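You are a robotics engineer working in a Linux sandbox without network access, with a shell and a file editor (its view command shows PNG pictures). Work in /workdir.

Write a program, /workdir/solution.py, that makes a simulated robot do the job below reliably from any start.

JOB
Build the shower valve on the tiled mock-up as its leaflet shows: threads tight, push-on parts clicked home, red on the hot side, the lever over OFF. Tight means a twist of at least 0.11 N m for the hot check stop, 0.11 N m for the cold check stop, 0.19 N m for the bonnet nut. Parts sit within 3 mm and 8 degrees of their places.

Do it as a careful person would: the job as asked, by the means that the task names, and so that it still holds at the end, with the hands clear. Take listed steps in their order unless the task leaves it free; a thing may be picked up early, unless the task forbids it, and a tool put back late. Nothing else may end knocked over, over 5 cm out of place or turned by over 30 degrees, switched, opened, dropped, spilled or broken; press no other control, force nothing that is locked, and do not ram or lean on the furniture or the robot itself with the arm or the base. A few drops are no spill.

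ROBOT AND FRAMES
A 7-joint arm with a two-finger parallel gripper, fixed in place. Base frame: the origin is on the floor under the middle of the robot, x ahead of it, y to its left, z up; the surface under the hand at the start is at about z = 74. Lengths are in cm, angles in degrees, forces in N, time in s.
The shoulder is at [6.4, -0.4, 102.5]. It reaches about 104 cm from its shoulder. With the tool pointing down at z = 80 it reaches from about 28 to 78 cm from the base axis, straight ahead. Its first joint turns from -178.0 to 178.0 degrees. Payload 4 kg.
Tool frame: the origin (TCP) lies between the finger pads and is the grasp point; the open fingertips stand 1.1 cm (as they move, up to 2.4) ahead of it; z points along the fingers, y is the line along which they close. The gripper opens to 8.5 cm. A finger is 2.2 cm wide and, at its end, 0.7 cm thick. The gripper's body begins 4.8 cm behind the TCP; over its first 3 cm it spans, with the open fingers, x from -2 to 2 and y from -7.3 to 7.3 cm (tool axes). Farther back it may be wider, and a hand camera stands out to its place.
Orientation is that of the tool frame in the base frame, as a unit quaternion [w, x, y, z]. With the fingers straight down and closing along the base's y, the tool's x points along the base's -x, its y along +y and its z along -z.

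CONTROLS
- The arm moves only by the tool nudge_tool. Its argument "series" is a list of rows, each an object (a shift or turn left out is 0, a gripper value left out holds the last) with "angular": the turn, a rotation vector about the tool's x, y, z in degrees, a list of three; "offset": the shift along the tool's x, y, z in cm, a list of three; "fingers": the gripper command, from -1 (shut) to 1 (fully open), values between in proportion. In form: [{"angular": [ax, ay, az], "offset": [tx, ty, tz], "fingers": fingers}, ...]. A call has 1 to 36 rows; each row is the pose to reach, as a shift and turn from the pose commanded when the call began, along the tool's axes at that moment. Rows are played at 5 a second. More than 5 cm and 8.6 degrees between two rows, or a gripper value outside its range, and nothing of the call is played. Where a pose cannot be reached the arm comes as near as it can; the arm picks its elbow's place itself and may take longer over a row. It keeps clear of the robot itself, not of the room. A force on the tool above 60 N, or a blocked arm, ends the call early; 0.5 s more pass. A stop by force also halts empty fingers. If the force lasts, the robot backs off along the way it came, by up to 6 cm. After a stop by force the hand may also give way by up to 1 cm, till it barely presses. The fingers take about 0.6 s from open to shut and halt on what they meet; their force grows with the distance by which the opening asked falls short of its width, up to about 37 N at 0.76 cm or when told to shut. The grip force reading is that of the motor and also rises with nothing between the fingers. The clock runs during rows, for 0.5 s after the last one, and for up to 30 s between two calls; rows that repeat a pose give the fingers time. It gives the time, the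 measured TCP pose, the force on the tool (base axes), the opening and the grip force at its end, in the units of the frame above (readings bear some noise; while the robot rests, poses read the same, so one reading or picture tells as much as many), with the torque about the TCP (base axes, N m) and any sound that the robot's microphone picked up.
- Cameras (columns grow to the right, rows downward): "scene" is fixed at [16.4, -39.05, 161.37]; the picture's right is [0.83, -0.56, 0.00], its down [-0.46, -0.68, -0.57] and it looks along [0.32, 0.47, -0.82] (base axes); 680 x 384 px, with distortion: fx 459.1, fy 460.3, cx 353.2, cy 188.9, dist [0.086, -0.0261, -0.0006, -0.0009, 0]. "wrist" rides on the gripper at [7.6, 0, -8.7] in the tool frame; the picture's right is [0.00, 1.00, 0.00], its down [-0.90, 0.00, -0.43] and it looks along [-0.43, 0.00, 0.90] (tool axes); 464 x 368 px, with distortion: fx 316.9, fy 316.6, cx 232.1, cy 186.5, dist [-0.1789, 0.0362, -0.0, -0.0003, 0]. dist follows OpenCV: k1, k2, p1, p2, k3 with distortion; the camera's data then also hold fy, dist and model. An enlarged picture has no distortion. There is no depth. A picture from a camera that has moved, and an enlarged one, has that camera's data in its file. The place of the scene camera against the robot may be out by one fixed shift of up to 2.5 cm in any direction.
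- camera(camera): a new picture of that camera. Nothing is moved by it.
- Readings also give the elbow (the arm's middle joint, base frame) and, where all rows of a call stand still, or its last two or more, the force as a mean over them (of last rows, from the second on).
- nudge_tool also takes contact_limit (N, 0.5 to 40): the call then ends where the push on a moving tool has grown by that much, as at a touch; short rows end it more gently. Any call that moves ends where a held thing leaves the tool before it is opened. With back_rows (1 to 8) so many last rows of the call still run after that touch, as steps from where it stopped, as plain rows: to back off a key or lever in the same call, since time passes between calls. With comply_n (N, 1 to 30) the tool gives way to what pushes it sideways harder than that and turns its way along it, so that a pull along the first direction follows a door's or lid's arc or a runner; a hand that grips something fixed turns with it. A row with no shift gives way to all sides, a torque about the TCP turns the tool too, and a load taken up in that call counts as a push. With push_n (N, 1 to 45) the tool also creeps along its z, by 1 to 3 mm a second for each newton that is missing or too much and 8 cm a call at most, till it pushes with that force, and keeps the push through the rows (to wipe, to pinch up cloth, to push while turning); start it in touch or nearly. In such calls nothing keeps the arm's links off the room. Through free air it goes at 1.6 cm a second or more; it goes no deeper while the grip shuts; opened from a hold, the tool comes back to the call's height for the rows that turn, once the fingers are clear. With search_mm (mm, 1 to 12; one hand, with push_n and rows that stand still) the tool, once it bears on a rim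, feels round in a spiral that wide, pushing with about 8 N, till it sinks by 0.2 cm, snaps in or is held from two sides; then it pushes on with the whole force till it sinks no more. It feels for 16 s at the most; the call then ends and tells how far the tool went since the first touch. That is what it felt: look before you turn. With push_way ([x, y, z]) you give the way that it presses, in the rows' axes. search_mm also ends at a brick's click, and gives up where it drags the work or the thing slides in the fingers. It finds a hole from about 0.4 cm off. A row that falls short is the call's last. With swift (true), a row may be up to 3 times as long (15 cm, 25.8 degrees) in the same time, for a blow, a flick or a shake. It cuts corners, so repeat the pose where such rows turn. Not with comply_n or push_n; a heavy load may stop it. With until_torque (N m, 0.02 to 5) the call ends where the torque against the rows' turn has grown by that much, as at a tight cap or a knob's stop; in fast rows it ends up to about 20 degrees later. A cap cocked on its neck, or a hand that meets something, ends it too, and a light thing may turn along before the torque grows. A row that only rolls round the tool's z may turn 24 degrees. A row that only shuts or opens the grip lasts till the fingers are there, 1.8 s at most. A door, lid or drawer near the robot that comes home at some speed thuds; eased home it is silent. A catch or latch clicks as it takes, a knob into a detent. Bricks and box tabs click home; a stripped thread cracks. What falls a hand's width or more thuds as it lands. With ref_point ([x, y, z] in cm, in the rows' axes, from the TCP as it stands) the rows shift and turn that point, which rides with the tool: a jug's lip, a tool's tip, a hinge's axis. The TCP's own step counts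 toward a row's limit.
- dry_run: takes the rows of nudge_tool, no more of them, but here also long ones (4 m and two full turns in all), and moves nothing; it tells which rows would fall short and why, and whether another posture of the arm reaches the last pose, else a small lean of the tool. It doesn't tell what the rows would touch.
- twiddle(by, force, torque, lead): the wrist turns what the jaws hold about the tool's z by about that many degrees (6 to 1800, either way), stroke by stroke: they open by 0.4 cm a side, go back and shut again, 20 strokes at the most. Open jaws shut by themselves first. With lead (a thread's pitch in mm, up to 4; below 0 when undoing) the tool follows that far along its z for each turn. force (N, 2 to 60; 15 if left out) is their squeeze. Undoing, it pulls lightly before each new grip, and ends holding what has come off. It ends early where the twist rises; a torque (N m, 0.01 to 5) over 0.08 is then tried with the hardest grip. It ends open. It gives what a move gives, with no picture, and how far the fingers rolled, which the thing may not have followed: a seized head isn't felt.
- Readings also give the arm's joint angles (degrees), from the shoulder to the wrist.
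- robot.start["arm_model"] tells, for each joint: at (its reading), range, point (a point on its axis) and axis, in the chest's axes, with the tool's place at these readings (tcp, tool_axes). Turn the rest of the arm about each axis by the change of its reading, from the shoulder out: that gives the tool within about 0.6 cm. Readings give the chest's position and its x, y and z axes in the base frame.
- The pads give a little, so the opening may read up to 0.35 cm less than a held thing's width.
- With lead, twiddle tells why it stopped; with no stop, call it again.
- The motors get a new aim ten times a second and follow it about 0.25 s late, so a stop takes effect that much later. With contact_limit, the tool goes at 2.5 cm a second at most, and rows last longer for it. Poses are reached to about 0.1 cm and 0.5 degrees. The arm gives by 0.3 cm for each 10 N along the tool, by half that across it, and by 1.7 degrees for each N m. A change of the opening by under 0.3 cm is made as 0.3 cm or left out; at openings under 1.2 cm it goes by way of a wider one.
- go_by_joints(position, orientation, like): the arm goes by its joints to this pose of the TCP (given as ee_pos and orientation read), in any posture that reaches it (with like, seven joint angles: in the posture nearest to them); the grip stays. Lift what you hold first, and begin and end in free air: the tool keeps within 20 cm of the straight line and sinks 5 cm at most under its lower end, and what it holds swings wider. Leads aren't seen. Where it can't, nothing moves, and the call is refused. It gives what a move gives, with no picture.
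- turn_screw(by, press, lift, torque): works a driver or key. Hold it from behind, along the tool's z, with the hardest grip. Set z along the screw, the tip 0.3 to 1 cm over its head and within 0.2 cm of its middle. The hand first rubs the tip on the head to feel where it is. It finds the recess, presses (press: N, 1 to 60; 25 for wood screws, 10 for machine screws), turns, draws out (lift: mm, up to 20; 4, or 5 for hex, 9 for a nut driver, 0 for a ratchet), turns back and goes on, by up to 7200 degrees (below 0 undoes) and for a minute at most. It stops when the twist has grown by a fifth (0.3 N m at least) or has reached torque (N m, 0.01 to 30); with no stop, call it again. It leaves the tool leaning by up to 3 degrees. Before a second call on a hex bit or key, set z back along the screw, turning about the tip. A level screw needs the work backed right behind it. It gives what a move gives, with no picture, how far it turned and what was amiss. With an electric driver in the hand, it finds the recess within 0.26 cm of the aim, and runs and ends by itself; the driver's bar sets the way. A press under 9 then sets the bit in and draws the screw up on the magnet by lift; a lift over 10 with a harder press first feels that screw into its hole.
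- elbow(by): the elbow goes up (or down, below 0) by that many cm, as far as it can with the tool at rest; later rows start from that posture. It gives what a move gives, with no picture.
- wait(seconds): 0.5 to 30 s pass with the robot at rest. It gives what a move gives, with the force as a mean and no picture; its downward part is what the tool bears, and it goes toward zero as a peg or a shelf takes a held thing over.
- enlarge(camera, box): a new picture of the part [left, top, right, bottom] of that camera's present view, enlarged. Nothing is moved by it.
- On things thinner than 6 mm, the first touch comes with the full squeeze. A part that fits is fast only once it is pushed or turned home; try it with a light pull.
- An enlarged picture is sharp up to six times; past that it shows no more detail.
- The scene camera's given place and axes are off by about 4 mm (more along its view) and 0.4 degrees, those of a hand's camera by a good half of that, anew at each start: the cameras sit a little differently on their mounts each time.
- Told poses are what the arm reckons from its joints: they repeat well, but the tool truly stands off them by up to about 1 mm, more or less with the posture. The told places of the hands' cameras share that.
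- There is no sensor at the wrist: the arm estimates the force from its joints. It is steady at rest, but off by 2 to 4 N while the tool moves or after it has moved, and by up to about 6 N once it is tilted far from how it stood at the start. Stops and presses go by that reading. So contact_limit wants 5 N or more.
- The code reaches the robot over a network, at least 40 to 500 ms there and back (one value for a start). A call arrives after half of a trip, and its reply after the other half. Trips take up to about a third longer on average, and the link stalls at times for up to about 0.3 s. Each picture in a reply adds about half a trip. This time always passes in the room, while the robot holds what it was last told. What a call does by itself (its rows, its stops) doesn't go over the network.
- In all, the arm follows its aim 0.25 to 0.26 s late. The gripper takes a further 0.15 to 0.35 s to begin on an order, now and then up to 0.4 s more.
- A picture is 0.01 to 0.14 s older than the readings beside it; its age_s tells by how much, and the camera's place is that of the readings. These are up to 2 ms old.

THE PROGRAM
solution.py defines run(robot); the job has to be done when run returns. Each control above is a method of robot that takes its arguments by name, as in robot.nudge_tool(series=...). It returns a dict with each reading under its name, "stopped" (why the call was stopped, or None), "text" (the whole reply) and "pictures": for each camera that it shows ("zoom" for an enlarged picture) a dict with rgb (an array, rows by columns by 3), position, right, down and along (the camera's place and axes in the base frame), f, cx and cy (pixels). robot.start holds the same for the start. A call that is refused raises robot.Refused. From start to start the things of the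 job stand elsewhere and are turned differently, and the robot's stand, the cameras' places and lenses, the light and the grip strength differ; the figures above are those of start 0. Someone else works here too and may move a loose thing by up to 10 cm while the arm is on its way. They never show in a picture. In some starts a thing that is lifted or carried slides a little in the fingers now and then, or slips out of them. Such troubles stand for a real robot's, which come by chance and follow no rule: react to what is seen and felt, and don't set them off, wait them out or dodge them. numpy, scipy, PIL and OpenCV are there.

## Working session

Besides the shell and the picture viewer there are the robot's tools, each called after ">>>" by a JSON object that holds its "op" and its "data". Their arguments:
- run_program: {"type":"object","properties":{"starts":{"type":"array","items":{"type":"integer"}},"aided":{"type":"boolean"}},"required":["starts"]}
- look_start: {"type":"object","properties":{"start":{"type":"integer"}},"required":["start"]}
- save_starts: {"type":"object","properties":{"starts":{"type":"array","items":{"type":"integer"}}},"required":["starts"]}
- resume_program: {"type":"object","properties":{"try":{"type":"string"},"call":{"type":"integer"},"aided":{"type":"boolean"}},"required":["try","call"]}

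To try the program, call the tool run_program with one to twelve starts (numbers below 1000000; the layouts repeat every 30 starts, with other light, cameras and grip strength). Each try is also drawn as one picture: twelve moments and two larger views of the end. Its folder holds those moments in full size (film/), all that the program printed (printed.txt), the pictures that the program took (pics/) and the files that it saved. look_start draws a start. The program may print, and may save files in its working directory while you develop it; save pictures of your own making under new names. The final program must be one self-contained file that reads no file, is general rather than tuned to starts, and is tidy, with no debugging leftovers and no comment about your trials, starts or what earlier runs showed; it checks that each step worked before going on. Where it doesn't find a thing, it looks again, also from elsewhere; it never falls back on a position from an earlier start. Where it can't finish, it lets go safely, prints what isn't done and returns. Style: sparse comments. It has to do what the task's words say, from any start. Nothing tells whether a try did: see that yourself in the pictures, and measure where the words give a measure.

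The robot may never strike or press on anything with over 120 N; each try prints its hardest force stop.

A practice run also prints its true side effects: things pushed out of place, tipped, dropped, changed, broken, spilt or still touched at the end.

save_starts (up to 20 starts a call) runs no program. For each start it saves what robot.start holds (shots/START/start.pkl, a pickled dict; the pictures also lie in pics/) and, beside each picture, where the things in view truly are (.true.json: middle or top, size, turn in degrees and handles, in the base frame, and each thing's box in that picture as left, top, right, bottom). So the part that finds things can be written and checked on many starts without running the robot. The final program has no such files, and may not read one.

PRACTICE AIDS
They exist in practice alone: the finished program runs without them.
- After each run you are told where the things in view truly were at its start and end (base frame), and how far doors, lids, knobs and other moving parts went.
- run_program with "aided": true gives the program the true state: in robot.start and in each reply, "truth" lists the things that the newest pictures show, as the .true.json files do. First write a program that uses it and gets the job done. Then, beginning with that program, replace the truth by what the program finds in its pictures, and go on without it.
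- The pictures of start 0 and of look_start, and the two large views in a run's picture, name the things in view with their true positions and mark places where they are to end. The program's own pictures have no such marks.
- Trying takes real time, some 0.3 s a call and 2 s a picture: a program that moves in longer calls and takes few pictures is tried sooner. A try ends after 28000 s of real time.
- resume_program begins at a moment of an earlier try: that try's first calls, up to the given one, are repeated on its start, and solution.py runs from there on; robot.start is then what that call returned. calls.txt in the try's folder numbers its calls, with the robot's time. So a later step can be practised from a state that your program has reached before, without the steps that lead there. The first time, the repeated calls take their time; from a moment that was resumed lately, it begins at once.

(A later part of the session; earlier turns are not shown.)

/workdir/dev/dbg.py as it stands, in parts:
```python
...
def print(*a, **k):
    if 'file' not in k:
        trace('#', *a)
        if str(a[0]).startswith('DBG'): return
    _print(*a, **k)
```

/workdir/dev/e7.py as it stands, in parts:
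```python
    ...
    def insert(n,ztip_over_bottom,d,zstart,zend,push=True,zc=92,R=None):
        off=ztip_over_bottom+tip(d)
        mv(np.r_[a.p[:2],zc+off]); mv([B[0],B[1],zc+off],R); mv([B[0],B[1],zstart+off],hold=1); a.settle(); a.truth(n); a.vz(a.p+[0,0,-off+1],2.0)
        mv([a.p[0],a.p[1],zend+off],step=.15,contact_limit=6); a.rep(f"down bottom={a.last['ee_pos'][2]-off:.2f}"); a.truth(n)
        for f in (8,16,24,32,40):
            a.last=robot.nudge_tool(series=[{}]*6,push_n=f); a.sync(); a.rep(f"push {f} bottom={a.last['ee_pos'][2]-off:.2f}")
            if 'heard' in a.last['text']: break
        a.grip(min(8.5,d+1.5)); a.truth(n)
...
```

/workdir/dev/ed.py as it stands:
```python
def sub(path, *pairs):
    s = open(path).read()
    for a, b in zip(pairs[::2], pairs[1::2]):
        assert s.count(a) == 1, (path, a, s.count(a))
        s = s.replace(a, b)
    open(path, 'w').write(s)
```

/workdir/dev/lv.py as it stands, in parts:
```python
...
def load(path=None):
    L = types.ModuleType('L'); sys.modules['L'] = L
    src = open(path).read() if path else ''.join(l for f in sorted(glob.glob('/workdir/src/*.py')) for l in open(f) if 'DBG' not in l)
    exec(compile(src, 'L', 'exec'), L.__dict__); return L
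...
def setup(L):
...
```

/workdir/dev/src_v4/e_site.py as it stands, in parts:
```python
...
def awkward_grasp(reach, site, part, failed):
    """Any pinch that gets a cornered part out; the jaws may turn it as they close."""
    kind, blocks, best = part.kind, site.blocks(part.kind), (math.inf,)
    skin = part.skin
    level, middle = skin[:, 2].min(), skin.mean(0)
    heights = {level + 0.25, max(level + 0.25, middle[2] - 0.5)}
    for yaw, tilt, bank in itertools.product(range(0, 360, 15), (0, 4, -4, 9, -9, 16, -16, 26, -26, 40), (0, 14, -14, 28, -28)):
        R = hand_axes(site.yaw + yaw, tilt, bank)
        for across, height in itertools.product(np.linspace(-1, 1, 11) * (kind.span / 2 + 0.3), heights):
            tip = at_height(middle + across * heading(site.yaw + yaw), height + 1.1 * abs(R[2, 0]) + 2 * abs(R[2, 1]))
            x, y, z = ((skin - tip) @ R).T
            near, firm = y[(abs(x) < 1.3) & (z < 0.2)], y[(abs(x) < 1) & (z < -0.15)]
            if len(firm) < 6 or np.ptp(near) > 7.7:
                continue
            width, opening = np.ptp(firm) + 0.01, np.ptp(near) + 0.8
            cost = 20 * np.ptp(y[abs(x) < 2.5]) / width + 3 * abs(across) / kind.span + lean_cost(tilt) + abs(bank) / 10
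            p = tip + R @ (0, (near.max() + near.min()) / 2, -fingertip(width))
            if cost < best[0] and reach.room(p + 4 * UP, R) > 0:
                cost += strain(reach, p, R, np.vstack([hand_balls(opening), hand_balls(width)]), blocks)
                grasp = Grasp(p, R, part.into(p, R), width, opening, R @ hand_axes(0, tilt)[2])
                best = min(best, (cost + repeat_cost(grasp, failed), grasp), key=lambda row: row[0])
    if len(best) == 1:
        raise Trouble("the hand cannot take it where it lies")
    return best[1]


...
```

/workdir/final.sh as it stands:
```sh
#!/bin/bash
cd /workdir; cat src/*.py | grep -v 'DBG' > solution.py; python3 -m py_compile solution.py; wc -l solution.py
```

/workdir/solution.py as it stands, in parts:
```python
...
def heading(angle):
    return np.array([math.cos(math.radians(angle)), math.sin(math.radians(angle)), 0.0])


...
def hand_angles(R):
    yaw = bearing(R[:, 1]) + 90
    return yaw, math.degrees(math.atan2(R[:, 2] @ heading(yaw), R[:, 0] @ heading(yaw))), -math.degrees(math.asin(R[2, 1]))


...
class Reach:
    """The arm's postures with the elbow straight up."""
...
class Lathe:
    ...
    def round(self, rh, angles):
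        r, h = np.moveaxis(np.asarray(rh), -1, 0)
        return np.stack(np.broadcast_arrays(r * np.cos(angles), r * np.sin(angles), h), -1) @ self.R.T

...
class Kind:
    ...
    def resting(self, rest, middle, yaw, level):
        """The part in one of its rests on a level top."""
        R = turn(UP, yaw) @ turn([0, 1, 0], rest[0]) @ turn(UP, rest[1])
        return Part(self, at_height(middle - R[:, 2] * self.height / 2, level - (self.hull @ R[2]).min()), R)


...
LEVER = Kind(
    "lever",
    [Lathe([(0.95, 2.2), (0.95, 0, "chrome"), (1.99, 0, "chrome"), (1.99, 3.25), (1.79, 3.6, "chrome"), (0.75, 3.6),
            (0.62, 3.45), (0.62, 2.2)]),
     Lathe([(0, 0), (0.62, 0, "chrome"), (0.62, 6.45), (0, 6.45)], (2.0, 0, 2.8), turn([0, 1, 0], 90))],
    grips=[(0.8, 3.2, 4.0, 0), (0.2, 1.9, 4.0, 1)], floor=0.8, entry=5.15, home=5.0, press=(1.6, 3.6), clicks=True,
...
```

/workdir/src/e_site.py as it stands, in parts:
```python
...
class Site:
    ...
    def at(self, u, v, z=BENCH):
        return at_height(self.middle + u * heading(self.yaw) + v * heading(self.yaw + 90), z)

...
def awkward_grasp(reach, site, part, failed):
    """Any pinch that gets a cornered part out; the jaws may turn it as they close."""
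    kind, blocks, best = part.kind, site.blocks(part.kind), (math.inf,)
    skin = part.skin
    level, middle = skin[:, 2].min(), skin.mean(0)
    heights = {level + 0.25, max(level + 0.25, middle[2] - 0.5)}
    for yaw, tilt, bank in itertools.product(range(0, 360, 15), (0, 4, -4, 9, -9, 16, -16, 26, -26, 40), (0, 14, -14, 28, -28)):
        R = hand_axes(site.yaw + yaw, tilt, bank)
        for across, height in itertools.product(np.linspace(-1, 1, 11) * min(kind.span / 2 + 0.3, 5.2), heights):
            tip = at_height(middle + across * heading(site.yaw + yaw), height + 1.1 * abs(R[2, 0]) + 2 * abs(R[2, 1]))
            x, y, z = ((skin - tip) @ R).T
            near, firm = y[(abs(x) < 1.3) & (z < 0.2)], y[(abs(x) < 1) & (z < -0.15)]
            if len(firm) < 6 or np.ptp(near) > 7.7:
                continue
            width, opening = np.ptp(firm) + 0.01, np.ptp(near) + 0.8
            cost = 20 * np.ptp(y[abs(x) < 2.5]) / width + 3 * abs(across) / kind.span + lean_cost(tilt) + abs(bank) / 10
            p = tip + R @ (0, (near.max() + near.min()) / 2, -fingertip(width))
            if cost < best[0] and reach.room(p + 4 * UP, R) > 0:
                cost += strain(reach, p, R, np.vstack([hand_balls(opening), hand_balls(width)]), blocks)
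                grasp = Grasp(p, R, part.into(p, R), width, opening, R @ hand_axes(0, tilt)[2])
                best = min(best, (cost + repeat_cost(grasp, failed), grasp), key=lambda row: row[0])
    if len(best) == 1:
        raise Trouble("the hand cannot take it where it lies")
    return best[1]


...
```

```bash
cd /workdir && python3 - <<'EOF'
import sys; sys.path.insert(0, 'dev')
from ed import sub
sub('src/e_site.py', "np.linspace(-1, 1, 11) * (kind.span / 2 + 0.3), heights)", "np.linspace(-1, 1, 11) * min(kind.span / 2 + 0.3, 5.2), heights)")
EOF
cat > dev/lv5.py <<'EOF'
import sys; sys.path.insert(0, 'dev')
from lv import *
L = load(); site, shift, error = setup(L); site.leaflet = (np.array([77.4, -46, 74.]) - L.heading(-44) * 9.65, -44.0)
print({k.name: round(k.span / 2 + 0.3, 1) for k in L.STEPS})
reach = L.Reach(pickle.load(open('/workdir/shots/208/start.pkl', 'rb')))
for u, v, a in ((-13.3, 1.3, -119), (-13.0, 3.4, -111), (-13.0, 3.4, -122), (-13.0, 3.4, -92), (-13.1, 0, 95), (-2, 14, 20), (-20, 10, 30)):
    part = L.LEVER.resting(L.UPRIGHT, site.at(u, v), site.yaw + a, L.BENCH)
    try:
        g = L.awkward_grasp(reach, site, part, [])
        print((u, v, a), np.round(np.array(L.hand_angles(g.R)) - [site.yaw, 0, 0]), 'w', round(g.width, 2), round(g.opening, 2), 'in part', (g.p - part.p) @ part.R)
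    except L.Trouble as e: print((u, v, a), e)
EOF
python3 dev/lv5.py; ./final.sh; grep -c "DBG\|pickle\|truth" solution.py; awk 'length>130' solution.py; diff dev/final_v4.py solution.py
```

```text
{'hot check stop': np.float64(1.8), 'cold check stop': np.float64(1.8), 'mixer cartridge': np.float64(4.8), 'bonnet nut': np.float64(3.0), 'scald limit ring': np.float64(1.6), 'chrome sleeve': np.float64(3.9), 'trim plate': np.float64(9.0), 'handle spline': np.float64(1.7), 'lever': np.float64(8.9), 'index cap': np.float64(1.6)}
(-13.3, 1.3, -119) [60.  0. -0.] w 1.28 2.07 in part [ 5.33 -0.    4.2 ]
(-13.0, 3.4, -111) [75.  9. -0.] w 1.42 2.21 in part [7.82 0.02 2.79]
(-13.0, 3.4, -122) [60.  0. -0.] w 1.31 2.1 in part [ 7.42 -0.01  4.2 ]
(-13.0, 3.4, -92) [270.  16.  14.] w 1.24 2.08 in part [ 6.77 -0.52  4.79]
(-13.1, 0, 95) [45.  9. -0.] w 3.63 4.42 in part [-1.33  1.56  4.21]
(-2, 14, 20) [15.  9. -0.] w 1.38 2.24 in part [7.06 0.01 2.79]
(-20, 10, 30) [30.  0. -0.] w 3.95 4.74 in part [1.17 0.   4.02]
1788 solution.py
0
676,678c676,678
< def distinct(fits):
<     """The fits that differ from all better ones, the best first."""
<     kept = []
---
> def distinct(fits, by_spin=False):
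>     """The fits that differ from all better ones in their place, their axis or, if asked, their spin; the best first."""
>     kept, axes = [], [0, 2] if by_spin else [2]
680c680
<         if all(np.linalg.norm(fit.middle - other.middle) > 0.5 or fit.axis @ other.axis < 0.97 for other in kept):
---
>         if all(np.linalg.norm(fit.middle - other.middle) > 0.5 or (fit.R * other.R).sum(0)[axes].min() < 0.97 for other in kept):
1258c1258
<         for across, height in itertools.product(np.linspace(-1, 1, 11) * (kind.span / 2 + 0.3), heights):
---
>         for across, height in itertools.product(np.linspace(-1, 1, 11) * min(kind.span / 2 + 0.3, 5.2), heights):
1455c1455
<         found = [match_resting(views, other, 0.6, 1) for other in distinct(found)]
---
>         found = [match_resting(views, other, 0.6, 1) for other in distinct(found, kind.keyed)]
1518c1518,1521
<         grasp, rest = plan_move(self.reach, self.site, part, self.failed)
---
>         if kind is LEVER and self.misses(part) % 2 == 0:  # its hub was missed, so the handle may offer more room
>             grasp, rest = awkward_grasp(self.reach, self.site, part, self.failed), AS_HELD
>         else:
>             grasp, rest = plan_move(self.reach, self.site, part, self.failed)
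```

```bash
cd /workdir && cp solution.py dev/lever_fix_untested.py && cp dev/final_v4.py solution.py && cmp solution.py runs/051_start539/solution.py && echo "identical to the tested file"; python3 -m py_compile solution.py; grep -c "DBG\|pickle\|truth" solution.py; cat runs/0{49,50,51}_start5*/printed.txt | grep -c "slipped"; grep -l slipped runs/0{49,50,51}_start5*/printed.txt | wc -l; cat runs/0{49,50,51}_start5*/printed.txt | grep -c "valve is built"; grep -c "met something" runs/0{49,50,51}_start5*/printed.txt | grep -v ":0"
```

```text
identical to the tested file
0
21
13
29
runs/050_start520/printed.txt:1
runs/051_start530/printed.txt:1
runs/051_start538/printed.txt:5
```

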